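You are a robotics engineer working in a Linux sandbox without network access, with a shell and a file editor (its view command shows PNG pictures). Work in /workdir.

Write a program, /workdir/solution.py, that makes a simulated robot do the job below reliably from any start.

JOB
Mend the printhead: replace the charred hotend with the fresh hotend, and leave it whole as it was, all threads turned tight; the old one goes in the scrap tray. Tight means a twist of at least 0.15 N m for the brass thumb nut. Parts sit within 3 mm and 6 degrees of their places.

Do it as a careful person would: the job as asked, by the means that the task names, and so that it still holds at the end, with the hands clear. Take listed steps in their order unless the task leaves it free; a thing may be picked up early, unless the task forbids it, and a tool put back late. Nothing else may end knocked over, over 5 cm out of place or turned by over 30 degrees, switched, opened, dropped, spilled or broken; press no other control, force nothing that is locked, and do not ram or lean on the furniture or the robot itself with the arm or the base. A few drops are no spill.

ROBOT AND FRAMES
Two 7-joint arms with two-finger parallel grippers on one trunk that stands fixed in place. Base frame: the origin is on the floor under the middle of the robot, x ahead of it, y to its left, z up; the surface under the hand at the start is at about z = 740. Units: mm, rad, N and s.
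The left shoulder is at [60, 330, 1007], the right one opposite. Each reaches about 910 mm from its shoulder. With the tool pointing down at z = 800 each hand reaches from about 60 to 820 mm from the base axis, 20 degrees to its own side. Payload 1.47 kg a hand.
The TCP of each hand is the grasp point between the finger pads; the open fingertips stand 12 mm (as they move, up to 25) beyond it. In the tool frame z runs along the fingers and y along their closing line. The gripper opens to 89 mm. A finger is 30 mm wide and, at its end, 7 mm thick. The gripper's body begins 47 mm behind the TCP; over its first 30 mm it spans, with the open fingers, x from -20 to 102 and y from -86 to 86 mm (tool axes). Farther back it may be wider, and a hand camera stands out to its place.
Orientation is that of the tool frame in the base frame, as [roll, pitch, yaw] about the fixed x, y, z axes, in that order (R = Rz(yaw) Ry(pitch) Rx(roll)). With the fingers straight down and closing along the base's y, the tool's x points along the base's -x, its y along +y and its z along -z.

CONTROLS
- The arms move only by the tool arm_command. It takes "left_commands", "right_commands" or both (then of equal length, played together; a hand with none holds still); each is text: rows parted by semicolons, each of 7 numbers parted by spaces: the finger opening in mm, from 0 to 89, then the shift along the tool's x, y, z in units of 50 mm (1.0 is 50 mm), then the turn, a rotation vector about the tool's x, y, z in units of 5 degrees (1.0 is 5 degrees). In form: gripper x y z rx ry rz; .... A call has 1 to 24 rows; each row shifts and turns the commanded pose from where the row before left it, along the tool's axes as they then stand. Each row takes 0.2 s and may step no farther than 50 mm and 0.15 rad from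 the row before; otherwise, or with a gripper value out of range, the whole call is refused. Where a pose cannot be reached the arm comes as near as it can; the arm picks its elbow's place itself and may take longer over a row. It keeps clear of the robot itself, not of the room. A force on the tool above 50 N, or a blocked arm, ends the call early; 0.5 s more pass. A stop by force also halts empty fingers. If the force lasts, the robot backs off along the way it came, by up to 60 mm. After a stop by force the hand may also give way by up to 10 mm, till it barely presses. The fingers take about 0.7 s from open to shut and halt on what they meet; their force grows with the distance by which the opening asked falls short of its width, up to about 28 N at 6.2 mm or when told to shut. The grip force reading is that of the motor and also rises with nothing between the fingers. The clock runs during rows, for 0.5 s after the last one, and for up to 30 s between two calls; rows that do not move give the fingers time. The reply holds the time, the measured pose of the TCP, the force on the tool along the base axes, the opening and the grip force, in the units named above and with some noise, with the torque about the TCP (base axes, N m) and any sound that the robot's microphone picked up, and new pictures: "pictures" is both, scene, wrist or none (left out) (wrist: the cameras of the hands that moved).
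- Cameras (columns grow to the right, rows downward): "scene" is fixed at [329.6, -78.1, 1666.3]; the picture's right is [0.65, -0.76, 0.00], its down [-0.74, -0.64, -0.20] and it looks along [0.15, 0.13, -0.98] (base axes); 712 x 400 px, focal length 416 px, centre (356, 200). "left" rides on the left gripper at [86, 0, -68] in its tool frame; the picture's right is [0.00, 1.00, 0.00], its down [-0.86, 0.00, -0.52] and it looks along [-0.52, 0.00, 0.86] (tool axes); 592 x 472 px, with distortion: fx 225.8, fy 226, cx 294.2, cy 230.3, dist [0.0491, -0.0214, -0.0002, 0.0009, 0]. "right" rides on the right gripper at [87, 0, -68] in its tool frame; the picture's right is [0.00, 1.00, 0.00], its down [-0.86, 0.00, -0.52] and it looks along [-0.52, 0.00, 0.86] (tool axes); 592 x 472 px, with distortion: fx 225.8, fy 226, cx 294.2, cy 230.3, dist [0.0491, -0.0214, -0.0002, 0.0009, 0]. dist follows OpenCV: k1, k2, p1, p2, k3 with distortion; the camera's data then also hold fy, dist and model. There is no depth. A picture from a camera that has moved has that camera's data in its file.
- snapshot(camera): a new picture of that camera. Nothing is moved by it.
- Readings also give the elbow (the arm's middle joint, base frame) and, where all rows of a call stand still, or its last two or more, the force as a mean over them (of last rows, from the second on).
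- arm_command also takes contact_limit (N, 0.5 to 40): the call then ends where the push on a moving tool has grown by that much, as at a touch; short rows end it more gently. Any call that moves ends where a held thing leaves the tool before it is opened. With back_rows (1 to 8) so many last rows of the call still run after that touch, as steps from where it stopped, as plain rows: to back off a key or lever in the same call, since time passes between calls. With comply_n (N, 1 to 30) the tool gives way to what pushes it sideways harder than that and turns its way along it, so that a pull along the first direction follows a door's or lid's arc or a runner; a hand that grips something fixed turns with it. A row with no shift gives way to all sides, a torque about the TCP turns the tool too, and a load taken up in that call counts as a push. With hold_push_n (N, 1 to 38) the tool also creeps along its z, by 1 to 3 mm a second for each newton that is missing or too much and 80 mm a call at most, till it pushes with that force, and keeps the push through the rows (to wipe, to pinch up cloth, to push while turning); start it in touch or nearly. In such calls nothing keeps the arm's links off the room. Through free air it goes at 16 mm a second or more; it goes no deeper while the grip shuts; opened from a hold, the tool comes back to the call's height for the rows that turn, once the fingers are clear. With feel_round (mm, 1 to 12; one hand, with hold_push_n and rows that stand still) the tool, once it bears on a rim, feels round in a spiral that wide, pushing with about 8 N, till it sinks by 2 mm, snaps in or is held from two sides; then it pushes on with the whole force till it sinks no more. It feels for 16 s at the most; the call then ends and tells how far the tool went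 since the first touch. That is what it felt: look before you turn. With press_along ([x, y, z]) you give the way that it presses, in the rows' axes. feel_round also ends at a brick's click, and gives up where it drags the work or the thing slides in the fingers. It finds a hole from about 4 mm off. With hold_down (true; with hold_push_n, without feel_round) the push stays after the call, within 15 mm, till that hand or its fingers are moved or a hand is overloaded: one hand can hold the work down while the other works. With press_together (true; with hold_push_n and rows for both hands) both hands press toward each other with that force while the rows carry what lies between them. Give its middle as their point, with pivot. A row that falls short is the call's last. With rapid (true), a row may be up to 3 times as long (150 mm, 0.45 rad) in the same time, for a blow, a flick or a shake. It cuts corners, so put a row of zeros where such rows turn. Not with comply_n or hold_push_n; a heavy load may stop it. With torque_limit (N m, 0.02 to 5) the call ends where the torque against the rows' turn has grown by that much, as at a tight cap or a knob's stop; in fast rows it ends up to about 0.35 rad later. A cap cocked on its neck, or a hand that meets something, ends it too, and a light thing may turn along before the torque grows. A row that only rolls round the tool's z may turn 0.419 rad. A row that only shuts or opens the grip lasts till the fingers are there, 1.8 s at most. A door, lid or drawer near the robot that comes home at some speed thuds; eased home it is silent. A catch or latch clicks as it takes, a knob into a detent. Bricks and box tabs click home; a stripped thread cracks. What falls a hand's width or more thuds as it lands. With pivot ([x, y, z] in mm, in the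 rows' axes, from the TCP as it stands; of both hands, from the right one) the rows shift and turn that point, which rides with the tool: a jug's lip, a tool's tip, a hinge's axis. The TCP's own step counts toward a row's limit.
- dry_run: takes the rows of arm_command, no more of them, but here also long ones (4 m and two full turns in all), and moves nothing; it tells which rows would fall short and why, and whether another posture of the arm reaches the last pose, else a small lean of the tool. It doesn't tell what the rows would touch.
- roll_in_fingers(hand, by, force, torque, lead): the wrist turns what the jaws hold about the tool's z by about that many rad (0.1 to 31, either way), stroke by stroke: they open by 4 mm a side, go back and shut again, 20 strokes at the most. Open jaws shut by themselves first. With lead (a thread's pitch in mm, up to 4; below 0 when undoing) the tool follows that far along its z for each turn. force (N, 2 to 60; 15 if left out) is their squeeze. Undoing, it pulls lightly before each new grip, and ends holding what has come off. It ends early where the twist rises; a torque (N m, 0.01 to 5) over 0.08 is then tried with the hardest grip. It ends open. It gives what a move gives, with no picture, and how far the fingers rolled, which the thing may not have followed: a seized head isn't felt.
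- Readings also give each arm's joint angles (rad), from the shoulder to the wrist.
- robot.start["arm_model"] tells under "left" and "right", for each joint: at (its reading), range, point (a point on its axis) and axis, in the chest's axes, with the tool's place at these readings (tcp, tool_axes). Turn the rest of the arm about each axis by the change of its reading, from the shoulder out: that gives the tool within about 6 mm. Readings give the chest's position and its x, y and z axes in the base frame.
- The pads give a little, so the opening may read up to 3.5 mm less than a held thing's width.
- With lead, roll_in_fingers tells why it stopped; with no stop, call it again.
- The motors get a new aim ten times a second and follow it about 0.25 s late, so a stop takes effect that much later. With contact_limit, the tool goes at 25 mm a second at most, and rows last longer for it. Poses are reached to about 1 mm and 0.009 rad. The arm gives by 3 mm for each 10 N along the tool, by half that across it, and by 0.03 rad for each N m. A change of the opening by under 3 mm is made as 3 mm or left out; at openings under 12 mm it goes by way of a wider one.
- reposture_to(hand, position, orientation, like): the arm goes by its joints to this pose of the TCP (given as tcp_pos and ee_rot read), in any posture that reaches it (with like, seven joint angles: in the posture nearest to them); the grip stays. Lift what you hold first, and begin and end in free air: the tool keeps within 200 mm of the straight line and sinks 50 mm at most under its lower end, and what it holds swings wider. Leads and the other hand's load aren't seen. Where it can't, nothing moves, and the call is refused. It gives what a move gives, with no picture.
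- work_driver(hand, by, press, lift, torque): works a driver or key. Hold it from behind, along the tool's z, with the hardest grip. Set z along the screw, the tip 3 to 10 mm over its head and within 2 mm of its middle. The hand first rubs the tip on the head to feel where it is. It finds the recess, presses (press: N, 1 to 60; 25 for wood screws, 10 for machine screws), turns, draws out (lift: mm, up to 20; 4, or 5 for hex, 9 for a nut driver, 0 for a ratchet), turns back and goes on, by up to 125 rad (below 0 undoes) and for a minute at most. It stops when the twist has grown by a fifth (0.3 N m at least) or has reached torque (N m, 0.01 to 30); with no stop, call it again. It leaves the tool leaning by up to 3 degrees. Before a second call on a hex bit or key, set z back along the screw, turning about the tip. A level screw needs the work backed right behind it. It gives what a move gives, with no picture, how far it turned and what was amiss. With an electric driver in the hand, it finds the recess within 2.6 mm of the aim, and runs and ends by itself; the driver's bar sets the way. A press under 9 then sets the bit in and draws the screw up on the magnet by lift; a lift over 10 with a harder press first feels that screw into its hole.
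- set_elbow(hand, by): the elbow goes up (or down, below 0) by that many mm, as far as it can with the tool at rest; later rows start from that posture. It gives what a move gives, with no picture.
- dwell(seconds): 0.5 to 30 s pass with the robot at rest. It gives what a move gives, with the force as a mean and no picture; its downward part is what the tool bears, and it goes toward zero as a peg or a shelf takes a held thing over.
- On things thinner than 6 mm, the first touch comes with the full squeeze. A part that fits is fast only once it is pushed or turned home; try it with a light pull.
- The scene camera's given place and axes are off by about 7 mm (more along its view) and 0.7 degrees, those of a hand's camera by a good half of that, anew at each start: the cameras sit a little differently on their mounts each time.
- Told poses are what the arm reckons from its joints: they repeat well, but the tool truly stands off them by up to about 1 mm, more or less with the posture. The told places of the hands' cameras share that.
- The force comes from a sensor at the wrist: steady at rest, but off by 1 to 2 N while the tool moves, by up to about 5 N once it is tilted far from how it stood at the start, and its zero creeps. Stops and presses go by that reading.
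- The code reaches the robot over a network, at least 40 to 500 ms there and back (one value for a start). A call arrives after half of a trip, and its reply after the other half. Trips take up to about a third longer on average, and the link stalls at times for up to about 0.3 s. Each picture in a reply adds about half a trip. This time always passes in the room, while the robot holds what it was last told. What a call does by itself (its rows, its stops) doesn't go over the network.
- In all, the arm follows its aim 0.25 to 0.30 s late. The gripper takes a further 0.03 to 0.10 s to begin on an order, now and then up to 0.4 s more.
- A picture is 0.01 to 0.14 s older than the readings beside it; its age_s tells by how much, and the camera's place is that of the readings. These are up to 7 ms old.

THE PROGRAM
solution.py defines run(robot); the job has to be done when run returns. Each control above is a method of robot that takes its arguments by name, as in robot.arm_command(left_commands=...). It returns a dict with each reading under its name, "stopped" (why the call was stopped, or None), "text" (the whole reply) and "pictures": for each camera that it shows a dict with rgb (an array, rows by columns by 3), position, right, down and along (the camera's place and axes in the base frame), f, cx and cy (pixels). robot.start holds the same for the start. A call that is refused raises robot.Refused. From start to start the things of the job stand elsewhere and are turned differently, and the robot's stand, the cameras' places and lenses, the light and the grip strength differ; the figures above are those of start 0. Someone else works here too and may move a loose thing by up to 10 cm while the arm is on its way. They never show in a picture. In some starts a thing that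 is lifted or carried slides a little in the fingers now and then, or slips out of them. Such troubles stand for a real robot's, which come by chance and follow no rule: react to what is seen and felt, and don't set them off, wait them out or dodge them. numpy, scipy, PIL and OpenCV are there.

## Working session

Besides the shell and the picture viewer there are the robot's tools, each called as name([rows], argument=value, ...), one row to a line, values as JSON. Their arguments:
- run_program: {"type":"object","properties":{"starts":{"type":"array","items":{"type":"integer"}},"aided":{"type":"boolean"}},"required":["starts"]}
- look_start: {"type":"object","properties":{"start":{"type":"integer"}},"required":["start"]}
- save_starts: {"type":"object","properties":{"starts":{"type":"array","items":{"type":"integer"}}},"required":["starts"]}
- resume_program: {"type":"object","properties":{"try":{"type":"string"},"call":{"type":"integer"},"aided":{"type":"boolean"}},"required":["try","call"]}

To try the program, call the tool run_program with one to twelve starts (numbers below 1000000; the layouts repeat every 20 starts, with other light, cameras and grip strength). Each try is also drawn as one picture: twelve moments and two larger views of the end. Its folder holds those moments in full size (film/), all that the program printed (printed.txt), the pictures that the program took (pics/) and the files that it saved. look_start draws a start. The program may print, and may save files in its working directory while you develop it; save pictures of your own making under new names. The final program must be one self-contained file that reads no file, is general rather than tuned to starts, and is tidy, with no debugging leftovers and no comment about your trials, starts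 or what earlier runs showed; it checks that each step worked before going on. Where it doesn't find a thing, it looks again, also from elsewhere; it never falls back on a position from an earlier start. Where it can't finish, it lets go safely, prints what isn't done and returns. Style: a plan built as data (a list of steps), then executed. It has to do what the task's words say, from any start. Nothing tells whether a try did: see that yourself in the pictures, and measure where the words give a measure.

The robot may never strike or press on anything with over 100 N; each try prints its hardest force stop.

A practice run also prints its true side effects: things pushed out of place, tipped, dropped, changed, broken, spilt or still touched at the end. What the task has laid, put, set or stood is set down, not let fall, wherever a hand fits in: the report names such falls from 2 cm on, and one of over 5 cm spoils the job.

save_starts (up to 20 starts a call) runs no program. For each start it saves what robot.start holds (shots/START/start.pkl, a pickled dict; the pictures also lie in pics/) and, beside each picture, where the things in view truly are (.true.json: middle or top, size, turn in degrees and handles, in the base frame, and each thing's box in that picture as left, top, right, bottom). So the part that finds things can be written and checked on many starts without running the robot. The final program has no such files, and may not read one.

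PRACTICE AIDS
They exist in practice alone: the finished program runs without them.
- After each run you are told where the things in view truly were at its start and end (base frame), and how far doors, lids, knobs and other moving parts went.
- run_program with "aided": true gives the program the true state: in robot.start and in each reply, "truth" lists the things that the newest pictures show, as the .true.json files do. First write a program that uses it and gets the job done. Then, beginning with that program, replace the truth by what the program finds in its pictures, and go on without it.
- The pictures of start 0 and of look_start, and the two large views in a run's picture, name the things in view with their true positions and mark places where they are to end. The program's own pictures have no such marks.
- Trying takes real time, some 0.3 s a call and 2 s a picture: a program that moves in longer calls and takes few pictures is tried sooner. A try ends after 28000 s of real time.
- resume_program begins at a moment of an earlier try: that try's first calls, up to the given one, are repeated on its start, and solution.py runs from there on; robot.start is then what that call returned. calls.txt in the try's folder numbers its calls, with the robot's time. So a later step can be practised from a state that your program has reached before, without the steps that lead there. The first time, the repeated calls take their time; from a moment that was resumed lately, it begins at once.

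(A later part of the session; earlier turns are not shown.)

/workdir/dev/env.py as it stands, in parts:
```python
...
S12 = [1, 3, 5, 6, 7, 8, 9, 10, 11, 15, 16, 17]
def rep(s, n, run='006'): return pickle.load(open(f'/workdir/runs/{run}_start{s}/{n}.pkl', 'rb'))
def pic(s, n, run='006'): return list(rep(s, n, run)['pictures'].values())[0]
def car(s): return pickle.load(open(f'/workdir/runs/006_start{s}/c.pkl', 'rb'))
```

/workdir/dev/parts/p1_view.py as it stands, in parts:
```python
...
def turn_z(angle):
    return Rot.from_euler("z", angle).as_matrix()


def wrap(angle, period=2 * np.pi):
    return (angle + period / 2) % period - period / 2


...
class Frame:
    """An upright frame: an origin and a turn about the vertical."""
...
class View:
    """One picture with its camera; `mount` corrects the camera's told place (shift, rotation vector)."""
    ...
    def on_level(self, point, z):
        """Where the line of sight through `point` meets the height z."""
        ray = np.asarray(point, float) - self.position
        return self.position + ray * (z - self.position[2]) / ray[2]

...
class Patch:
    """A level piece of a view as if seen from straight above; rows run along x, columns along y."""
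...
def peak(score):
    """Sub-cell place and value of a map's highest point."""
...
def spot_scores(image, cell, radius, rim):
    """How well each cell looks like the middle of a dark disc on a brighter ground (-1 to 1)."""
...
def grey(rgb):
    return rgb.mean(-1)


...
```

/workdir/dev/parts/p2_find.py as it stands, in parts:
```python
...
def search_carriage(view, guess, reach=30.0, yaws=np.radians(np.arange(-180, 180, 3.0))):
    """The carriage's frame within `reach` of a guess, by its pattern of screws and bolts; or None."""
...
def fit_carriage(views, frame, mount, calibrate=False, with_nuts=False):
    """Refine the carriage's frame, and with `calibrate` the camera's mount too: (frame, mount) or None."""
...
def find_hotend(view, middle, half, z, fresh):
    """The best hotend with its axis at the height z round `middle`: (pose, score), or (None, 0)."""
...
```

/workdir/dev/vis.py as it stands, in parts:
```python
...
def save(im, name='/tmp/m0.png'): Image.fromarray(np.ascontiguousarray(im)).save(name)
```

```bash
cd /workdir/dev; cat parts/p0_model.py parts/p1_view.py parts/p2_find.py; cat env.py; cat /tmp/t.py
```

```text
# ---------------------------------------------------------------------------
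# Shapes of the parts (mm).  Carriage frame: origin on the board under the
# clamp's middle, x from the nozzle toward the motor, z up.
# ---------------------------------------------------------------------------

BOARD_HEIGHT = 749.0                 # first guess; felt by touch before any part is gripped
STUD_Y, STUD_TOP = 27.0, 54.0
SEAT_Z = 27.0                        # hotend axis and underside of the clamp
SEAT_X = -24.0                       # hotend middle
CLAMP_LENGTH, CLAMP_HEIGHT, CLAMP_HOLE = 69.0, 14.0, 3.0
NUT_WIDTH, NUT_HEIGHT, NUT_HOLE = 25.0, 14.0, 2.7
NUT_SEAT = SEAT_Z + CLAMP_HEIGHT
NUT_TOP = NUT_SEAT + NUT_HEIGHT
PITCH = 1.0
MOTOR_SCREWS = np.array([[x, y, 37.1] for x in (27.5, 58.5) for y in (-15.5, 15.5)])
WHEEL_BOLTS = np.array([[-52.2, y, 21.7] for y in (-35.0, 35.0)])
NUT_TOPS = np.array([[0.0, y, NUT_TOP] for y in (-STUD_Y, STUD_Y)])

# Hotend frame: origin in its middle, x from the nozzle toward the collet.
SINK_RADIUS, HEATER_RADIUS, HEATER_X, NECK_X = 11.0, 8.0, -20.5, 24.0
FINS = -10.4 + 3.1 * np.arange(9)
# ---------------------------------------------------------------------------
# Camera geometry
# ---------------------------------------------------------------------------

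def turn_z(angle):
    return Rot.from_euler("z", angle).as_matrix()


def wrap(angle, period=2 * np.pi):
    return (angle + period / 2) % period - period / 2


def at_height(point, z):
    return np.array([point[0], point[1], z], float)


class Frame:
    """An upright frame: an origin and a turn about the vertical."""

    def __init__(self, origin, yaw=0.0):
        self.origin, self.yaw = np.array(origin, float), float(yaw)

    def place(self, local):
        return np.asarray(local, float) @ turn_z(self.yaw).T + self.origin

    def local(self, point):
        return (np.asarray(point, float) - self.origin) @ turn_z(self.yaw)


class View:
    """One picture with its camera; `mount` corrects the camera's told place (shift, rotation vector)."""

    def __init__(self, picture, mount=None):
        self.picture = picture
        self.rgb = np.asarray(picture["rgb"], np.float32)[..., :3]
        self.focal = np.array([picture["f"], picture.get("fy", picture["f"])], float)
        self.centre = np.array([picture["cx"], picture["cy"]], float)
        self.dist = np.array(picture.get("dist", np.zeros(5)), float)
        self.set_mount(np.zeros(6) if mount is None else mount)

    def set_mount(self, mount):
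        told = np.array([self.picture[k] for k in ("right", "down", "along")], float).T
        self.position = np.array(self.picture["position"], float) + told @ mount[:3]
        self.axes = told @ Rot.from_rotvec(mount[3:]).as_matrix()

    def project(self, points):
        q = (np.asarray(points, float) - self.position) @ self.axes
        depth = np.maximum(q[..., 2], 1e-3)
        x, y = q[..., 0] / depth, q[..., 1] / depth
        k1, k2, p1, p2, k3 = self.dist
        r2 = np.minimum(x * x + y * y, 3.0)
        gain = 1 + k1 * r2 + k2 * r2 ** 2 + k3 * r2 ** 3
        u = x * gain + 2 * p1 * x * y + p2 * (r2 + 2 * x * x)
        v = y * gain + p1 * (r2 + 2 * y * y) + 2 * p2 * x * y
        return np.stack([u, v], -1) * self.focal + self.centre

    def shows(self, points, margin=3):
        uv = self.project(points)
        size = np.array(self.rgb.shape[1::-1])
        return np.all((uv > margin) & (uv < size - 1 - margin), axis=-1)

    def on_level(self, point, z):
        """Where the line of sight through `point` meets the height z."""
        ray = np.asarray(point, float) - self.position
        return self.position + ray * (z - self.position[2]) / ray[2]

    def sample(self, points, image=None):
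        uv = self.project(points).astype(np.float32)
        grid = uv if uv.ndim == 3 else uv[None]
        values = cv2.remap(self.rgb if image is None else image, grid[..., 0], grid[..., 1], cv2.INTER_CUBIC)
        return values if uv.ndim == 3 else values[0]


class Patch:
    """A level piece of a view as if seen from straight above; rows run along x, columns along y."""

    def __init__(self, view, middle, half, cell, yaw=0.0):
        self.frame, self.cell = Frame(middle, yaw), cell
        self.half = np.round(np.broadcast_to(half, 2) / cell).astype(int)
        x, y = np.meshgrid(*[np.arange(-n, n + 1) * cell for n in self.half], indexing="ij")
        self.points = self.frame.place(np.stack([x, y, 0 * x], -1))
        self.rgb = np.clip(view.sample(self.points), 0, 255)
        self.seen = view.shows(self.points)

    def point(self, row, column):
        x, y = (np.array([row, column]) - self.half) * self.cell
        return self.frame.place([x, y, 0.0])

    def index(self, points):
        return self.frame.local(points)[..., :2] / self.cell + self.half


def peak(score):
    """Sub-cell place and value of a map's highest point."""
    index = np.unravel_index(np.argmax(score), score.shape)
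    place = np.array(index, float)
    for axis in (0, 1):
        if 0 < index[axis] < score.shape[axis] - 1:
            step = np.eye(2, dtype=int)[axis]
            low, mid, high = (score[tuple(index + k * step)] for k in (-1, 0, 1))
            place[axis] += 0.5 * (low - high) / min(low - 2 * mid + high, -1e-9)
    return place, float(score[index])


def spot_scores(image, cell, radius, rim):
    """How well each cell looks like the middle of a dark disc on a brighter ground (-1 to 1)."""
    n = int(round((radius + rim) / cell))
    r = np.hypot(*np.mgrid[-n:n + 1, -n:n + 1]) * cell
    inside = (r <= radius + rim).astype(np.float32)
    model = np.clip((r - radius) / max(0.7, cell) + 0.5, 0, 1).astype(np.float32)
    model = (model - (model * inside).sum() / inside.sum()) * inside
    image = (image - image.mean()).astype(np.float32)
    total, squares = cv2.filter2D(image, -1, inside), cv2.filter2D(image * image, -1, inside)
    spread = np.maximum(squares - total * total / inside.sum(), 0) + 16.0 * inside.sum()
    return cv2.filter2D(image, -1, model) / np.sqrt(spread * (model * model).sum())


def find_spot(view, guess, radius, rim, search, channel):
    """The dark disc nearest to `guess`, on its level: (place, score)."""
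    patch = Patch(view, guess, search + radius + rim, 0.2)
    score = spot_scores(channel(patch.rgb), patch.cell, radius, rim)
    score[np.linalg.norm(patch.points - guess, axis=-1) > search] = -1
    index, value = peak(score)
    return patch.point(*index), value if patch.seen.all() else 0.0


def grey(rgb):
    return rgb.mean(-1)


def warmth(rgb):
    return rgb[..., 0] - rgb[..., 2]


def hsv(rgb):
    h, s, v = cv2.split(cv2.cvtColor(np.ascontiguousarray(rgb / 255.0, np.float32), cv2.COLOR_RGB2HSV))
    return h, s, v
# ---------------------------------------------------------------------------
# Finding things
# ---------------------------------------------------------------------------

def colour_mask(rgb, name):
    hue, sat, value = hsv(rgb)
    if name == "board":
        return (rgb[..., 2] > 1.02 * rgb[..., 0]) & (sat < 0.5) & (value > 0.16) & (value < 0.8)
    low, high, least_sat, least_value = {
        "brass": (35, 62, 0.52, 0.2), "orange": (12, 33, 0.68, 0.28), "blue": (200, 232, 0.52, 0.2),
        "burnt": (8, 32, 0.42, 0.12), "red": (338, 369, 0.55, 0.15)}[name]
    return ((hue - low) % 360 < high - low) & (sat > least_sat) & (value > least_value)


def blobs(patch, mask, least, most):
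    """The connected parts of a mask with an area in range (mm^2): (middle, area, points), largest first."""
    count, labels, stats, middles = cv2.connectedComponentsWithStats((mask & patch.seen).astype(np.uint8))
    found = []
    for k in range(1, count):
        area = stats[k, cv2.CC_STAT_AREA] * patch.cell ** 2
        if least <= area <= most:
            found.append((patch.point(*middles[k][::-1]), area, patch.points[labels == k]))
    return sorted(found, key=lambda blob: -blob[1])


def board_share(view, middle, radius):
    """How much of a ring round `middle` shows the board."""
    angles = np.linspace(0, 2 * np.pi, 72, endpoint=False)
    ring = middle + radius * np.stack([np.cos(angles), np.sin(angles), 0 * angles], -1)
    return float(np.mean(colour_mask(view.sample(ring)[None], "board")[0] & view.shows(ring)))


def guess_carriages(view, board):
    """Rough places of the carriage: orange and brass things that have the board all round them."""
    patch = Patch(view, [560.0, 0.0, board + NUT_SEAT], (330, 520), 2.0)
    mask = colour_mask(patch.rgb, "orange") | colour_mask(patch.rgb, "brass")
    mask = ndimage.binary_closing(ndimage.binary_opening(mask), iterations=2)
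    rated = [(board_share(view, view.on_level(middle, board), 100.0), at_height(middle, board))
             for middle, _, _ in blobs(patch, mask, 350, 5000)]
    return [place for share, place in sorted(rated, key=lambda item: -item[0]) if share > 0.4]


def search_carriage(view, guess, reach=30.0, yaws=np.radians(np.arange(-180, 180, 3.0))):
    """The carriage's frame within `reach` of a guess, by its pattern of screws and bolts; or None."""
    layers = []
    for marks, radius, rim, sign in ((MOTOR_SCREWS, 2.2, 1.6, 1), (WHEEL_BOLTS, 4.0, 2.5, -1)):
        patch = Patch(view, guess + [0, 0, marks[0, 2]], reach + 75, 0.5)
        score = spot_scores(sign * grey(patch.rgb), patch.cell, radius, rim) * patch.seen
        layers.append((marks, ndimage.maximum_filter(score, 5)))
    n, half = int(reach / 0.5), patch.half
    best = (0.0, None)
    for yaw in yaws:
        total = 0.0
        for marks, score in layers:
            for row, column in np.round((marks @ turn_z(yaw).T)[:, :2] / 0.5).astype(int) + half:
                total = total + score[row - n:row + n + 1, column - n:column + n + 1] / 6
        index, value = peak(ndimage.uniform_filter(total, 3))
        if value > best[0]:
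            best = (value, Frame(guess + np.r_[(index - n) * 0.5, 0], yaw))
    return best[1] if best[0] > 0.62 else None


def carriage_marks(view, frame, search, with_nuts):
    """Landmarks seen near where `frame` has them: (place on the carriage, pixel, weight)."""
    kinds = [(MOTOR_SCREWS, 2.2, 1.3, grey, 1.0), (WHEEL_BOLTS, 4.0, 2.0, lambda rgb: -grey(rgb), 0.35)]
    if with_nuts:
        kinds.append((NUT_TOPS, NUT_HOLE, 2.5, warmth, 0.7))
    marks = []
    for places, radius, rim, channel, weight in kinds:
        for local in places:
            point, score = find_spot(view, frame.place(local), radius, rim, search, channel)
            if score > 0.7:
                marks.append((local, view.project(point), weight))
    return marks


def fit_carriage(views, frame, mount, calibrate=False, with_nuts=False):
    """Refine the carriage's frame, and with `calibrate` the camera's mount too: (frame, mount) or None."""
    height = frame.origin[2]
    state = np.r_[frame.origin[:2], frame.yaw, mount, np.zeros(3 * len(views))]
    spread = np.r_[[50.0, 50.0, 1.0], [4.0] * 3, [0.007] * 3, [0.3] * (3 * len(views))]
    free = slice(None) if calibrate else slice(3)
    prior = np.r_[state[:3], np.zeros(len(state) - 3)]

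    def residuals(values):
        state[free] = values
        current = Frame([state[0], state[1], height], state[2])
        errors = [(0.2 * (state - prior) / spread)[free]]
        for view, marks, slack in zip(views, sightings, state[9:].reshape(-1, 3)):
            view.set_mount(state[3:9])
            errors += [(view.project(current.place(local) + slack) - pixel) * weight for local, pixel, weight in marks]
        return np.concatenate(errors)

    for search in (12.0 if calibrate else 4.0, 2.5, 1.5):
        for view in views:
            view.set_mount(state[3:9])
        sightings = [carriage_marks(view, frame, search, with_nuts) for view in views]
        if sum(len(marks) >= 4 for marks in sightings) < (3 if calibrate else 1):
            return None
        fit = least_squares(residuals, state[free].copy(), loss="soft_l1", f_scale=0.4, x_scale=spread[free])
        errors = residuals(fit.x)[len(fit.x):]
        frame = Frame([state[0], state[1], height], state[2])
    return (frame, state[3:9].copy()) if np.percentile(np.abs(errors), 75) < 0.9 else None


def hotend_edges(fresh):
    """Point pairs across the hotend's edges, upper half: (inside, outside, colour weights or None, weight)."""
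    def arc(x, radius, span=55):
        angles = np.radians(np.linspace(-span, span, 7))
        return np.stack([np.full(7, x), radius * np.sin(angles), radius * np.cos(angles)], -1)

    def side(first, last, y):
        return np.stack([np.linspace(first, last, 7), np.full(7, y), np.zeros(7)], -1)

    light, blue = np.array([1, 1, 1]) / 3, np.array([-1, 0, 1])
    edges = [(arc(x, SINK_RADIUS), arc(x + shift, SINK_RADIUS), light, 0.5) for x in FINS[:-1] for shift in (-1.55, 1.55)]
    edges.append((arc(31.0, 5.5, 80), arc(33.2, 4.3, 80), light, 3.0))
    edges.append((arc(30.2, 8.0), arc(33.2, 4.3), light, 2.0))
    for sign in (-1, 1):
        for first, last, radius, weight in ((-10.4, 14.4, 11.0, 2.5), (21.8, 26.2, 6.0, 1.0), (27.6, 30.4, 8.0, 1.0), (32, 34.5, 4.3, 0.7)):
            edges.append((side(first, last, sign * (radius - 0.6)), side(first, last, sign * (radius + 0.6)), None, weight))
        edges.append((side(-26, -16, sign * 7.4), side(-26, -16, sign * 8.6), blue if fresh else None, 2.0))
    if fresh:
        edges.append((arc(-26.0, 8.0), arc(-29.0, 8.0), blue, 2.0))
        edges.append((arc(-15.2, 8.0, 30), arc(-10.4, SINK_RADIUS, 30), blue, 1.0))
    return edges


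def hotend_scores(view, poses, fresh, image=None):
    """How well the hotend's edges show at each pose (x, y, z, yaw, pitch)."""
    edges = hotend_edges(fresh)
    poses = np.atleast_2d(poses)
    turns = Rot.from_euler("ZY", poses[:, 3:5]).as_matrix()
    toward = np.einsum("nji,nj->ni", turns, view.position - poses[:, :3])
    turns = turns @ Rot.from_euler("x", -np.arctan2(toward[:, 1:2], toward[:, 2:3])).as_matrix()
    local = np.concatenate([np.concatenate(edge[:2]) for edge in edges])
    colours = view.sample(np.einsum("nij,kj->nki", turns, local) + poses[:, None, :3], image)
    colours = colours.reshape(len(poses), len(edges), 2, 7, 3)
    steps = (colours[:, :, 0] - colours[:, :, 1]) / (colours.mean((2, 4))[..., None] + 30.0)
    total = 0.0
    for k, (_, _, channel, weight) in enumerate(edges):
        contrast = np.abs(steps[:, k]).mean(-1) if channel is None else steps[:, k] @ channel
        total = total + weight * np.tanh(2 * contrast).mean(-1)
    return total / sum(edge[3] for edge in edges)


def fit_hotend(view, pose, fresh, reach=(4.0, 3.0, 0.1), lying=True):
    """Refine a hotend pose (x, y, z, yaw, pitch) within `reach` (along, across, turn): (pose, score)."""
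    pose = np.array(pose, float)
    steps = np.zeros((5, 5))
    steps[:3, :3], steps[3, 3], steps[4, 4] = turn_z(pose[3]).T, 0.04, 0.04
    grid = np.meshgrid(np.arange(-reach[0], reach[0] + 0.1, 0.5), np.arange(-reach[1], reach[1] + 0.1, 0.75),
                       [0.0], np.arange(-reach[2], reach[2] + 0.001, 0.033) / 0.04, [0.0])
    moves = np.stack([axis.ravel() for axis in grid], -1)
    free = [0, 1, 3] if lying else [0, 1, 2, 3, 4]
    around = np.zeros((3 ** len(free), 5))
    around[:, free] = np.stack(np.meshgrid(*[[-1.0, 0.0, 1.0]] * len(free)), -1).reshape(-1, len(free))
    for size in (None, 0.6, 0.6, 0.4, 0.4, 0.3, 0.3, 0.2, 0.2, 0.1, 0.1, 0.05):
        poses = pose + (moves if size is None else around * size) @ steps
        scores = hotend_scores(view, poses, fresh)
        pose = poses[np.argmax(scores)]
    return pose, float(scores.max())


def find_hotend(view, middle, half, z, fresh):
    """The best hotend with its axis at the height z round `middle`: (pose, score), or (None, 0)."""
    patch = Patch(view, at_height(middle, z), half, 1.0)
    mask = ndimage.binary_opening(colour_mask(patch.rgb, "blue" if fresh else "burnt"))
    best = (None, 0.0)
    for tip, _, _ in blobs(patch, mask, 50, 600)[:6]:
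        if board_share(view, tip, 25.0) < 0.2 and fresh:
            continue
        yaws = np.radians(np.arange(0, 360, 4.0))
        offsets = np.arange(-5.0, 5.1, 1.0) - (HEATER_X if fresh else HEATER_X - 6)
        poses = np.array([[*(tip + turn_z(yaw) @ [along, across, 0]), yaw, 0.0]
                          for yaw in yaws for along in offsets for across in (-1.5, 0.0, 1.5)])
        pose, score = fit_hotend(view, poses[np.argmax(hotend_scores(view, poses, fresh))], fresh)
        if score > best[1]:
            best = (pose, score)
    return best
import sys, glob, pickle, json, time, numpy as np, cv2
from scipy.spatial.transform import Rotation as Rot
from scipy.optimize import least_squares, minimize
from scipy import ndimage
from PIL import Image
sys.path.insert(0, '/workdir/dev')
from vis import zoom, save
for _f in sorted(glob.glob('/workdir/dev/parts/p[012]*.py')): exec(open(_f).read())
np.set_printoptions(precision=2, suppress=True, linewidth=180)
S12 = [1, 3, 5, 6, 7, 8, 9, 10, 11, 15, 16, 17]
def rep(s, n, run='006'): return pickle.load(open(f'/workdir/runs/{run}_start{s}/{n}.pkl', 'rb'))
def pic(s, n, run='006'): return list(rep(s, n, run)['pictures'].values())[0]
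def car(s): return pickle.load(open(f'/workdir/runs/006_start{s}/c.pkl', 'rb'))
exec(open('/workdir/dev/env.py').read())
for s in range(20):
    st=pickle.load(open(f'/workdir/shots/{s}/start.pkl','rb'))
    c=[t for t in json.load(open(f'/workdir/shots/{s}/pics/000_right.true.json'))['things'] if t['name']=='printhead carriage'][0]['centre']
    print(s,[[np.round(g-c)[:2].astype(int).tolist() for g in guess_carriages(View(st['pictures'][k]),749.)] for k in ['right','left','scene']],end=' ;')
print()
mounts={}
for s in S12:
    c=car(s)+[0,0,749]; t0=time.time()
    f=search_carriage(View(pic(s,'right_v2')),c+[12,-14,0]); f0=search_carriage(View(pic(s,'right_v0')),c+[12,-14,0]); fl=search_carriage(View(pic(s,'left_v2')),c+[12,-14,0])
    r=fit_carriage([View(pic(s,f'right_v{k}')) for k in range(2,6)],f,np.zeros(6),True,True)
    mounts[s]=m=r[1]
    one=[fit_carriage([View(pic(s,f'right_v{k}'))],r[0],m) for k in range(6)]
    print(s,(f.origin-c)[:2],f0 is not None,fl is not None,(r[0].origin-c)[:2],round(np.degrees(r[0].yaw),2),m[:3],np.degrees(m[3:]),'single',[o and np.round((o[0].origin-r[0].origin)[:2],1).tolist() for o in one],round(time.time()-t0,1))
pickle.dump(mounts,open('/workdir/dev/mounts006.pkl','wb'))
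for s in S12:
    line=str(s)
    for n in ['fresh0','fresh1','fresh2','fresh3','held0']:
        try: q=rep(s,n)
        except: continue
        t=[a for a in q['truth'] if a['name']=='fresh hotend'][0]; v=View(q['pictures']['right'],mounts[s])
        p,sc=find_hotend(v,np.array(t['centre'])+[20,20,0],200,760.,True)
        line+=' | '+(f"{np.round((p[:3]-t['centre'])@turn_z(p[3]),1)[:2]} {np.degrees(wrap(p[3]-np.radians(t['yaw']+90))):.1f} {sc:.2f}" if p is not None else 'none')
    print(line)
```

```bash
cd /workdir/dev; cat lib.py vis.py; cat ../solution.py
```

```text
import numpy as np, pickle, time
from scipy.spatial.transform import Rotation as Rot

def down(yaw_deg=0.0, pitch_deg=0.0):
    return Rot.from_euler('z', yaw_deg, degrees=True).as_matrix() @ np.diag([-1., 1, -1]) @ Rot.from_euler('y', pitch_deg, degrees=True).as_matrix()
def brief(rep):
    return ' | '.join(l.replace('right_', '') for l in rep['text'].split('\n') if not l.startswith(('left_', 'chest', 'right_elbow')))
class Arm:
    def __init__(s, robot, hand):
        s.r, s.h = robot, hand
        s.take(robot.start); s.sync(); s.yaw = 0.
        s.grip = min(89., s.o) if robot.start[hand + '_gripper_force'] < 5 else 0.
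    def take(s, rep):
        s.last = rep
        s.p = np.array(rep[s.h + '_tcp_pos'], float)
        s.R = Rot.from_euler('xyz', rep[s.h + '_ee_rot']).as_matrix()
        s.f = np.array(rep.get(s.h + '_mean force', rep[s.h + '_contact_force']), float)
        s.tq = np.array(rep[s.h + '_ft_torque'], float)
        s.o = rep[s.h + '_opening']; s.j = rep[s.h + '_joint angles']
        return rep
    def sync(s): s.cp, s.cR = s.p.copy(), s.R.copy()
    def row(s, d=(0, 0, 0), rv=(0, 0, 0)):
        loc = s.cR.T @ np.array(d, float) / 50
        s.cp = s.cp + d; s.cR = s.cR @ Rot.from_rotvec(rv).as_matrix()
        return '%.2f %.5f %.5f %.5f %.5f %.5f %.5f' % (s.grip, *loc, *np.degrees(rv) / 5)
    def rows(s, p, R, step=45., turn=0.14):
        d = np.array(p, float) - s.cp
        rv = Rot.from_matrix(s.cR.T @ R).as_rotvec()
        n = int(max(1, np.ceil(np.linalg.norm(d) / step), np.ceil(np.linalg.norm(rv) / turn)))
        return [s.row(d / n, rv / n) for k in range(n)]
    def roll(s, ang, per=0.415):
        n = int(np.ceil(abs(ang) / per))
        return [s.row(rv=(0, 0, ang / n)) for k in range(n)]
    def cmd(s, rows, tag='', **kw):
        for i in range(0, len(rows), 24):
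            rep = s.take(s.r.arm_command(**{s.h + '_commands': '; '.join(rows[i:i + 24])}, **kw))
            if rep['stopped'] or np.linalg.norm(s.p - s.cp) > 5 or 'out of reach' in rep['text']: s.sync(); break
        extra = [l for l in rep['text'].split('\n') if not l.startswith(('left_', 'right_', 'chest', 't:', 'right joints'))]
        print('%6.1f' % rep['t'], tag, np.round(s.cp, 1), 'e', np.round(s.p - s.cp, 1), np.round(np.degrees(Rot.from_matrix(s.R @ s.cR.T).as_rotvec()), 1), 'F', s.f, 'T', s.tq[2], 'o', s.o, 'j7', s.j[6], *[x[:150] for x in extra])
        return rep
    def go(s, p, R=None, step=45., **kw):
        return s.cmd(s.rows(p, s.cR if R is None else R, step), 'go', **kw)
    def goyaw(s, p, yaw, pitch=0., **kw):
        rows = []
        if abs(yaw - s.yaw) > 25:
            rows = s.roll(-np.radians(yaw - s.yaw))
        s.yaw = yaw
        return s.cmd(rows + s.rows(p, down(yaw, pitch)), 'goyaw %d' % yaw, **kw)
    def still(s, n=1): return [s.row() for _ in range(n)]
    def jaw(s, g):
        s.grip = g
        return s.cmd(s.still(), 'jaw %s' % g)
    def snap(s, name, cam=None):
        rep = s.r.snapshot(camera=cam or s.h)
        rep = dict(rep, tcp=s.p, R=s.R)
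        pickle.dump(rep, open('%s.pkl' % name, 'wb'))
        return rep
def truth(rep, name):
    return [x for x in rep['truth'] if x['name'] == name]
def show(rep, *names):
    for n in names: print('      truth', n, [(x['centre'], x['yaw'], x['tilt']) for x in truth(rep, n)])
import numpy as np, cv2, pickle
from PIL import Image
from scipy.spatial.transform import Rotation as Rot
from scipy.optimize import least_squares
def load(path, cam='right'):
    r = pickle.load(open(path, 'rb'))
    return r['pictures'][cam]
def axes(c): return np.array([c['right'], c['down'], c['along']], float).T
def project(c, P, m=np.zeros(6)):
    A = axes(c); q = (np.atleast_2d(P) - c['position']) @ A - m[:3]
    q = q @ Rot.from_rotvec(m[3:]).as_matrix()
    x, y = q[:, 0] / q[:, 2], q[:, 1] / q[:, 2]
    k1, k2, p1, p2, k3 = c.get('dist', np.zeros(5)); r2 = x * x + y * y
    g = 1 + k1 * r2 + k2 * r2 ** 2 + k3 * r2 ** 3
    return np.c_[c['f'] * (x * g + 2 * p1 * x * y + p2 * (r2 + 2 * x * x)) + c['cx'], c.get('fy', c['f']) * (y * g + p1 * (r2 + 2 * y * y) + 2 * p2 * x * y) + c['cy']]
def zoom(im, x0, y0, w, h, k, gamma=1.0, grid=0):
    o = cv2.resize(np.ascontiguousarray(im[y0:y0 + h, x0:x0 + w]), None, fx=k, fy=k, interpolation=cv2.INTER_CUBIC)
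    o = (255 * (o / 255.) ** gamma).astype(np.uint8)
    if grid:
        for x in range(-(-x0 // grid) * grid, x0 + w, grid):
            X = int((x - x0 + .5) * k); cv2.line(o, (X, 0), (X, 8), (255, 255, 0)); cv2.putText(o, str(x), (X - 10, 20), 0, .35, (255, 255, 0))
        for y in range(-(-y0 // grid) * grid, y0 + h, grid):
            Y = int((y - y0 + .5) * k); cv2.line(o, (0, Y), (8, Y), (255, 255, 0)); cv2.putText(o, str(y), (10, Y + 4), 0, .35, (255, 255, 0))
    return o
def save(im, name='/tmp/m0.png'): Image.fromarray(np.ascontiguousarray(im)).save(name)
import numpy as np, pickle, time
from scipy.spatial.transform import Rotation as Rot

def down(yaw_deg=0.0, pitch_deg=0.0):
    return Rot.from_euler('z', yaw_deg, degrees=True).as_matrix() @ np.diag([-1., 1, -1]) @ Rot.from_euler('y', pitch_deg, degrees=True).as_matrix()
def brief(rep):
    return ' | '.join(l.replace('right_', '') for l in rep['text'].split('\n') if not l.startswith(('left_', 'chest', 'right_elbow')))
class Arm:
    def __init__(s, robot, hand):
        s.r, s.h = robot, hand
        s.take(robot.start); s.sync(); s.yaw = 0.
        s.grip = min(89., s.o) if robot.start[hand + '_gripper_force'] < 5 else 0.
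    def take(s, rep):
        s.last = rep
        s.p = np.array(rep[s.h + '_tcp_pos'], float)
        s.R = Rot.from_euler('xyz', rep[s.h + '_ee_rot']).as_matrix()
        s.f = np.array(rep.get(s.h + '_mean force', rep[s.h + '_contact_force']), float)
        s.tq = np.array(rep[s.h + '_ft_torque'], float)
        s.o = rep[s.h + '_opening']; s.j = rep[s.h + '_joint angles']
        return rep
    def sync(s): s.cp, s.cR = s.p.copy(), s.R.copy()
    def row(s, d=(0, 0, 0), rv=(0, 0, 0)):
        loc = s.cR.T @ np.array(d, float) / 50
        s.cp = s.cp + d; s.cR = s.cR @ Rot.from_rotvec(rv).as_matrix()
        return '%.2f %.5f %.5f %.5f %.5f %.5f %.5f' % (s.grip, *loc, *np.degrees(rv) / 5)
    def rows(s, p, R, step=45., turn=0.14):
        d = np.array(p, float) - s.cp
        rv = Rot.from_matrix(s.cR.T @ R).as_rotvec()
        n = int(max(1, np.ceil(np.linalg.norm(d) / step), np.ceil(np.linalg.norm(rv) / turn)))
        return [s.row(d / n, rv / n) for k in range(n)]
    def roll(s, ang, per=0.415):
        n = int(np.ceil(abs(ang) / per))
        return [s.row(rv=(0, 0, ang / n)) for k in range(n)]
    def cmd(s, rows, tag='', **kw):
        for i in range(0, len(rows), 24):
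            rep = s.take(s.r.arm_command(**{s.h + '_commands': '; '.join(rows[i:i + 24])}, **kw))
            if rep['stopped'] or np.linalg.norm(s.p - s.cp) > 5 or 'out of reach' in rep['text']: s.sync(); break
        extra = [l for l in rep['text'].split('\n') if not l.startswith(('left_', 'right_', 'chest', 't:', 'right joints'))]
        print('%6.1f' % rep['t'], tag, np.round(s.cp, 1), 'e', np.round(s.p - s.cp, 1), np.round(np.degrees(Rot.from_matrix(s.R @ s.cR.T).as_rotvec()), 1), 'F', s.f, 'T', s.tq[2], 'o', s.o, 'j7', s.j[6], *[x[:150] for x in extra])
        return rep
    def go(s, p, R=None, step=45., **kw):
        return s.cmd(s.rows(p, s.cR if R is None else R, step), 'go', **kw)
    def goyaw(s, p, yaw, pitch=0., **kw):
        rows = []
        if abs(yaw - s.yaw) > 25:
            rows = s.roll(-np.radians(yaw - s.yaw))
        s.yaw = yaw
        return s.cmd(rows + s.rows(p, down(yaw, pitch)), 'goyaw %d' % yaw, **kw)
    def still(s, n=1): return [s.row() for _ in range(n)]
    def jaw(s, g):
        s.grip = g
        return s.cmd(s.still(), 'jaw %s' % g)
    def snap(s, name, cam=None):
        rep = s.r.snapshot(camera=cam or s.h)
        rep = dict(rep, tcp=s.p, R=s.R)
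        pickle.dump(rep, open('%s.pkl' % name, 'wb'))
        return rep
def truth(rep, name):
    return [x for x in rep['truth'] if x['name'] == name]
def show(rep, *names):
    for n in names: print('      truth', n, [(x['centre'], x['yaw'], x['tilt']) for x in truth(rep, n)])
def calib(a, c):
    a.grip = 89
    a.goyaw(c + [20, 0, 930], 0); a.snap(a.h + '_v0')
    a.goyaw(c + [50, 0, 860], 0, -20); a.snap(a.h + '_v1')
    a.goyaw(c + [45, 0, 850], 0); a.snap(a.h + '_v2')
    a.goyaw(c + [15, -20, 850], -90); a.snap(a.h + '_v3')
    a.goyaw(c + [-10, 0, 850], -180); a.snap(a.h + '_v4')
    a.goyaw(c + [15, 20, 850], -270); a.snap(a.h + '_v5')
def run(robot):
    print(time.time())
    a = Arm(robot, 'right'); l = Arm(robot, 'left')
    c = np.array(truth(robot.start, 'printhead carriage')[0]['centre']) * [1, 1, 0]
    pickle.dump(c, open('c.pkl', 'wb'))
    l.go([400, 360, 1020], down()); l.snap('left_park')
    calib(a, c)
    a.goyaw(c + [0, 0, 950], -270)
    a.goyaw(c + [0, -180, 930], 0); s = a.snap('fresh0')
    t = truth(s, 'fresh hotend')[0]; nd = t['yaw'] - 90
    for k in range(2):
        f = np.array(t['centre']) * [1, 1, 0]
        u = np.array([np.cos(np.radians(nd)), np.sin(np.radians(nd)), 0])
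        yaw = (nd - 25) % 360 - 335
        a.goyaw(f + u * (75, 28)[k] + [0, 0, (840, 815)[k]], yaw); s = a.snap('fresh%d' % (k + 1)); show(s, 'fresh hotend')
        t = truth(s, 'fresh hotend')[0]
        nd = nd + (t['yaw'] - 90 - nd + 90) % 180 - 90
    f = np.array(t['centre']) * [1, 1, 0]; u = np.array([np.cos(np.radians(nd)), np.sin(np.radians(nd)), 0])
    a.grip = 30
    a.goyaw(f + u * 28 + [0, 0, 800], (nd - 25) % 360 - 335); a.snap('fresh3')
    rep = a.go(f + u * 28 + [0, 0, 778], step=4, contact_limit=3)
    if not rep['stopped']:
        a.jaw(0); show(a.snap('held0'), 'fresh hotend')
        a.go(f + u * 28 + [0, 0, 835], step=15); show(a.snap('held1'), 'fresh hotend')
        a.goyaw(c + [-52, 0, 845], -180); show(a.snap('held2'), 'fresh hotend')
        a.goyaw(c + [-105, -10, 845], -90); show(a.snap('held3'), 'fresh hotend')
        a.go(c + [-105, -10, 784], step=20); a.go(c + [-105, -10, 774], step=2, contact_limit=3); a.jaw(30)
    a.go(np.r_[a.cp[:2], 850]); show(a.snap('laid'), 'fresh hotend')
    a.go([400, -360, 1020]); 
    calib(l, c)
    l.goyaw(c + [0, 190, 900], -180); l.snap('tray')
    print(time.time())
```

View /workdir/start0/pics/000_scene.png

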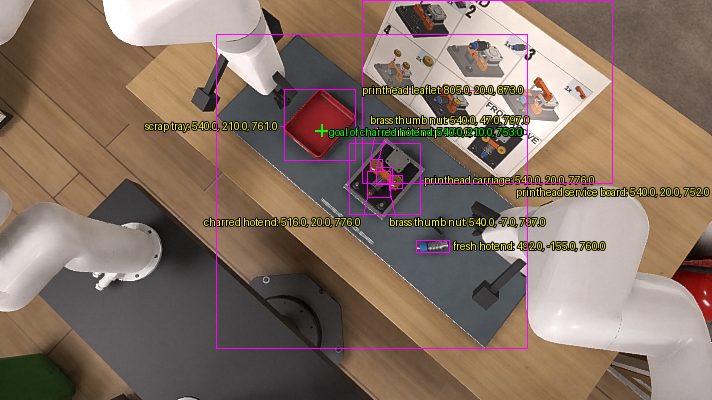

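```bash
cd /workdir/dev; cat > /tmp/t1.py <<'E'
exec(open('/workdir/dev/env.py').read())
ims=[pic(6,'right_v2')['rgb'],pic(6,'right_v4')['rgb'],pic(6,'held2')['rgb'],pic(6,'tray')['rgb']]
save(np.vstack([np.hstack(ims[:2]),np.hstack(ims[2:])]))
E
python3 /tmp/t1.py; nproc; free -g
```

```text
2
               total        used        free      shared  buff/cache   available
Mem:               3           0           3           0           0           3
Swap:              0           0           0
```

View /tmp/m0.png

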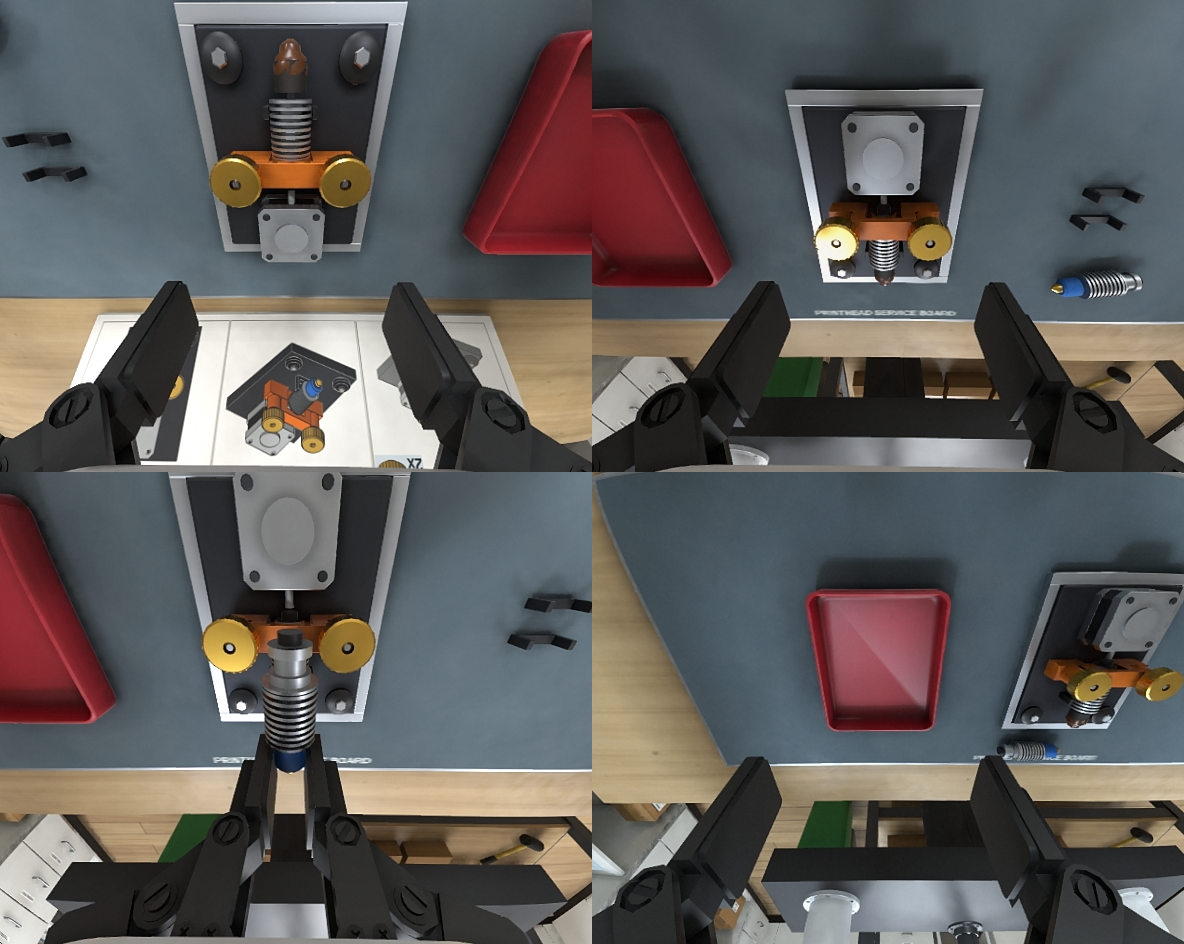

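```bash
cd /workdir/dev; cat > /tmp/t1.py <<'E'
exec(open('/workdir/dev/env.py').read())
src=open('/workdir/dev/parts/p2_find.py').read().replace('return best[1] if best[0] > 0.62 else None','return best')
exec(src)
for s in S12:
    c=car(s)+[0,0,749]
    out=[]
    for n in ['right_v0','right_v2','right_v3','right_v4','right_v5','left_v0','left_v2']:
        v,f=search_carriage(View(pic(s,n)),c+[12,-14,0])
        out.append(f"{v:.2f} {np.round((f.origin-c)[:2]).astype(int)} {np.degrees(f.yaw):.0f}")
    print(s,' | '.join(out))
E
python3 /tmp/t1.py
```

```text
1 0.85 [-1 -3] 0 | 0.74 [-3 -3] 0 | 0.67 [-4  1] 0 | 0.68 [-1  2] 0 | 0.71 [ 1 -2] 0 | 0.90 [ 3 -1] 0 | 0.90 [ 3 -1] 0
3 0.89 [ 5 -6] 0 | 0.88 [ 5 -6] 0 | 0.88 [-5 -5] 0 | 0.80 [-3  5] 0 | 0.90 [6 3] 0 | 0.88 [-2 -1] 0 | 0.75 [-1 -1] 0
5 0.90 [3 3] 0 | 0.82 [4 3] 0 | 0.81 [ 6 -3] 0 | 0.79 [-1 -4] 0 | 0.86 [-2  2] 0 | 0.89 [ 2 -3] 0 | 0.86 [ 2 -2] 0
6 0.81 [0 0] 0 | 0.61 [ 2 -1] 0 | 0.63 [0 0] 0 | 0.62 [2 3] 0 | 0.61 [4 1] 0 | 0.70 [ 0 -5] 0 | 0.52 [ 2 -5] 0
7 0.91 [0 1] 0 | 0.87 [1 0] 0 | 0.87 [ 1 -2] 0 | 0.81 [-1 -2] 0 | 0.88 [-2  0] 0 | 0.91 [-5 -8] 0 | 0.85 [-4 -7] 0
8 0.90 [ 3 -1] 0 | 0.81 [4 0] 0 | 0.81 [-1 -3] 0 | 0.81 [-4  3] 0 | 0.84 [1 4] 0 | 0.90 [2 4] 0 | 0.85 [2 4] 0
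9 0.87 [-4 -4] 0 | 0.71 [-3 -4] 0 | 0.69 [-4  0] 0 | 0.72 [1 2] 0 | 0.70 [ 2 -3] 0 | 0.66 [-5 -2] 0 | 0.53 [-3 -3] 0
10 0.90 [-1 -5] 0 | 0.89 [ 0 -5] 0 | 0.88 [-3 -1] 0 | 0.83 [0 2] 0 | 0.91 [ 4 -2] 0 | 0.90 [-3 -1] 0 | 0.84 [-3 -1] 0
11 0.89 [ 0 -1] 0 | 0.81 [-1  0] 0 | 0.82 [ 0 -2] 0 | 0.80 [-2 -3] 0 | 0.82 [-2 -1] 0 | 0.90 [-6 -1] 0 | 0.86 [-5 -1] 0
15 0.91 [-5 -2] 0 | 0.90 [-6 -2] 0 | 0.91 [-3  7] 0 | 0.85 [6 4] 0 | 0.91 [ 3 -4] 0 | 0.90 [7 4] 0 | 0.86 [6 4] 0
16 0.87 [-5 -2] 0 | 0.89 [-5 -1] 0 | 0.90 [0 3] 0 | 0.83 [ 4 -2] 0 | 0.91 [-2 -6] 0 | 0.87 [-3 -4] 0 | 0.85 [-3 -4] 0
17 0.85 [ 2 -7] 0 | 0.67 [ 2 -7] 0 | 0.66 [-7 -3] 0 | 0.66 [-3  6] 0 | 0.70 [6 3] 0 | 0.90 [-2  1] 0 | 0.90 [-1  2] 0
```

```bash
cd /workdir/dev; python3 - <<'E'
p='parts/p2_find.py'
s=open(p).read()
a=s.index('def search_carriage'); b=s.index('def carriage_marks')
s=s[:a]+'''def search_carriage(view, guess, reach=35.0):
    """The carriage's frame within `reach` of a guess, by its pattern of screws and bolts; or None."""
    n, best = int(reach / 0.5), (0.72, None)
    for rise in (0.0, -6.0, 6.0, -12.0, 12.0):
        layers = []
        for marks, radius, rim, sign in ((MOTOR_SCREWS, 2.2, 1.6, 1), (WHEEL_BOLTS, 4.0, 2.5, -1)):
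            patch = Patch(view, guess + [0, 0, marks[0, 2] + rise], reach + 75, 0.5)
            score = spot_scores(sign * grey(patch.rgb), patch.cell, radius, rim) * patch.seen
            layers.append((marks, ndimage.uniform_filter(ndimage.maximum_filter(score, 5), 3)))
        for yaw in np.radians(np.arange(-180, 180, 3.0)):
            total = 0.0
            for marks, score in layers:
                for row, column in np.round((marks @ turn_z(yaw).T)[:, :2] / 0.5).astype(int) + patch.half:
                    total = total + score[row - n:row + n + 1, column - n:column + n + 1] / 6
            index, value = peak(total)
            if value > best[0]:
                best = (value, Frame(view.on_level(guess + np.r_[(index - n) * 0.5, rise], guess[2]), yaw))
    return best[1]


'''+s[b:]
open(p,'w').write(s)
E
cat > /tmp/t.py <<'E'
exec(open('/workdir/dev/env.py').read())
mounts={}
for s in S12:
    c=car(s)+[0,0,749]; t0=time.time()
    f=search_carriage(View(pic(s,'right_v2')),c+[12,-14,0]); t1=time.time()-t0
    f0=search_carriage(View(pic(s,'right_v0')),c+[12,-14,0]); fl=search_carriage(View(pic(s,'left_v2')),c+[12,-14,0])
    r=fit_carriage([View(pic(s,f'right_v{k}')) for k in range(2,6)],f0,np.zeros(6),True,True)
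    mounts[s]=m=r[1]
    one=[fit_carriage([View(pic(s,f'right_v{k}'))],r[0],m) for k in range(6)]
    print(s,(f.origin-c)[:2],f0 is not None,fl is not None,(r[0].origin-c)[:2],round(np.degrees(r[0].yaw),2),m[:3],np.degrees(m[3:]),'single',[o and np.round((o[0].origin-r[0].origin)[:2],1).tolist() for o in one],round(t1,1))
pickle.dump(mounts,open('/workdir/dev/mounts006.pkl','wb'))
for s in S12:
    line=str(s)
    for n in ['fresh0','fresh1','fresh2','fresh3','held0']:
        try: q=rep(s,n)
        except: continue
        t=[a for a in q['truth'] if a['name']=='fresh hotend'][0]; v=View(q['pictures']['right'],mounts[s]); t0=time.time()
        p,sc=find_hotend(v,np.array(t['centre'])+[20,20,0],200,760.,True)
        line+=' | '+(f"{np.round((p[:3]-t['centre'])@turn_z(p[3]),1)[:2]} {np.degrees(wrap(p[3]-np.radians(t['yaw']+90))):.1f} {sc:.2f}" if p is not None else 'none')
    print(line, round(time.time()-t0,1))
E
python3 /tmp/t.py
```

```text
1 [-0.75 -3.16] True True [-0.95 -0.54] 0.02 [ 3.13  1.91 -6.4 ] [ 0.03 -0.06 -0.06] single [[0.3, 0.2], [-0.2, 0.2], [0.1, 0.0], [-0.0, 0.2], [-0.0, 0.0], [0.0, -0.0]] 0.6
3 [ 5.5  -5.74] True True [ 1.11 -0.48] -0.05 [ 5.4  -3.73 -4.81] [-0.14  0.08 -0.05] single [[0.1, -0.0], [0.2, 0.2], [0.3, 0.2], [-0.2, -0.0], [0.1, 0.0], [-0.1, -0.1]] 0.6
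5 [2.8  2.99] True True [ 1.74 -0.42] -0.01 [-3.75 -3.51  2.55] [-0.39  0.06  0.13] single [[0.1, -0.2], [0.2, 0.1], [0.1, -0.1], [0.1, 0.2], [-0.0, 0.1], [-0.1, -0.0]] 0.6
6 [-0.58 -1.31] True True [1.05 0.73] 0.03 [ 2.48 -1.05  7.16] [-0.12 -0.27 -0.17] single [[-0.1, 0.3], [-0.0, 0.1], [-0.1, -0.0], [0.1, -0.0], [0.1, -0.0], [0.1, 0.2]] 0.6
7 [0.75 0.3 ] True True [-0.33 -0.84] -0.36 [-0.99 -1.38 -0.39] [-0.19 -0.14 -0.03] single [[-0.4, -0.1], [-0.0, 0.5], [0.3, -0.0], [0.1, 0.1], [-0.0, 0.1], [-0.1, -0.2]] 0.6
8 [2.44 0.09] True True [-0.15  1.08] 0.18 [ 0.5  -3.64  2.43] [-0.02  0.23  0.16] single [[-0.2, -0.1], [-0.6, -0.0], [0.3, 0.0], [0.2, 0.1], [-0.3, 0.3], [-0.0, -0.4]] 0.6
9 [-4.37 -3.87] True True [-1.22 -1.13] -0.01 [ 2.56 -0.39  7.08] [-0.39  0.11 -0.01] single [[-0.0, 0.1], [-0.1, 0.2], [0.1, 0.1], [-0.2, 0.1], [0.0, -0.2], [0.0, 0.0]] 0.7
10 [-0.17 -4.66] True True [ 0.21 -1.15] -0.31 [ 2.82 -0.52 -2.21] [-0.36  0.23  0.06] single [[-0.1, -0.1], [-0.1, -0.2], [0.0, 0.1], [-0.0, 0.1], [-0.1, -0.1], [0.1, -0.1]] 0.6
11 [ 0.56 -0.49] True True [-1.01 -1.36] -0.31 [-1.64  1.28 -4.79] [0.39 0.2  0.17] single [[0.2, -0.4], [-0.5, 0.4], [0.0, -0.0], [0.1, 0.1], [-0.1, 0.1], [0.0, 0.0]] 0.7
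15 [-5.57 -1.81] True True [0.11 1.33] 0.23 [2.81 3.94 0.48] [-0.43  0.15  0.04] single [[0.9, 0.5], [0.1, 0.0], [0.0, -0.1], [-0.1, 0.2], [-0.0, -0.2], [0.1, 0.2]] 0.6
16 [-5.25 -1.25] True True [-0.67 -1.68] -0.04 [-1.28  3.7   2.56] [0.02 0.18 0.13] single [[-0.3, -0.3], [-0.3, 0.2], [0.0, -0.1], [-0.1, 0.1], [0.1, -0.1], [-0.1, 0.1]] 0.6
17 [ 0.29 -6.46] True True [-0.97 -0.24] -0.11 [ 5.72 -3.13  5.1 ] [-0.02  0.15 -0.01] single [[0.2, -0.2], [-0.1, 0.1], [-0.1, 0.1], [0.1, -0.0], [-0.2, -0.0], [0.2, -0.0]] 0.7
1 | [-0.6  1.2] -0.3 0.66 | [-1.1  1.2] -0.5 0.78 | [-1.3  1. ] -0.1 0.65 | [-0.9  1.1] -0.4 0.65 | none 0.0
3 | [-1.4  1.2] -0.5 0.53 | [-1.2  0.9] -0.5 0.69 | [-1.5  1. ] -0.7 0.58 | [-1.1  1.3] -0.9 0.53 0.4
5 | [1.  2.4] -0.8 0.65 | [0.6 1.9] -0.1 0.73 | [0.7 2.4] -0.7 0.67 | [0.9 2.2] -0.7 0.65 0.4
6 | [-0.5  1.7] -0.1 0.73 | [-0.6  1.6] -0.3 0.76 | [0.1 1.7] -0.4 0.70 | [0.2 1.6] -0.5 0.68 | [-4.2  1.2] -0.2 0.60 0.4
7 | [0.2 0.8] -0.2 0.59 | [0.7 0. ] -0.3 0.76 | [1.  0.5] -0.3 0.68 | [1.  0.5] -0.2 0.65 | [1.2 0.3] -0.3 0.58 0.4
8 | [-1.6  0.4] 1.0 0.55 | [-1.3 -0.1] 0.1 0.74 | [-1.1 -0.4] -0.1 0.63 | [-0.9 -0.3] -0.2 0.59 | none 0.0
9 | [ 0.9 -1. ] -0.1 0.59 | [ 0.4 -1.5] -0.2 0.71 | [ 0.4 -1.5] -0.3 0.62 | [ 0.4 -1.1] -0.6 0.53 | [-3.5 -1.5] -0.7 0.53 0.4
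10 | [ 0.4 -1.7] -0.3 0.23 | [ 0.9 -1.5] -0.7 0.73 | [ 0.5 -1.3] -0.9 0.61 | [ 0.6 -1.5] -0.9 0.56 | [-2.4 -1.7] -0.2 0.54 0.4
11 | [0.4 1.6] -0.2 0.60 | [0.5 1.5] 0.2 0.68 | [0.6 1.5] 0.1 0.61 | [0.8 1.6] 0.2 0.60 | [0.8 2. ] 0.1 0.56 0.4
15 | [ 0.8 -1.1] -0.1 0.60 | [1.3 0.8] 0.2 0.74 | none | [0.9 0.2] -179.8 0.66 0.5
16 | [-0.4 -1.2] 0.3 0.29 | [-0.8 -1.5] -0.4 0.62 | [-0.8 -1.5] -0.6 0.55 | [-0.9 -1.6] -0.4 0.48 | none 0.0
17 | [-0.2 -0.3] 0.1 0.69 | [-0.3 -0.8] -0.1 0.74 | [-0.4 -0.8] 0.2 0.62 | [ 0. -1.] 0.2 0.57 | none 0.0
```

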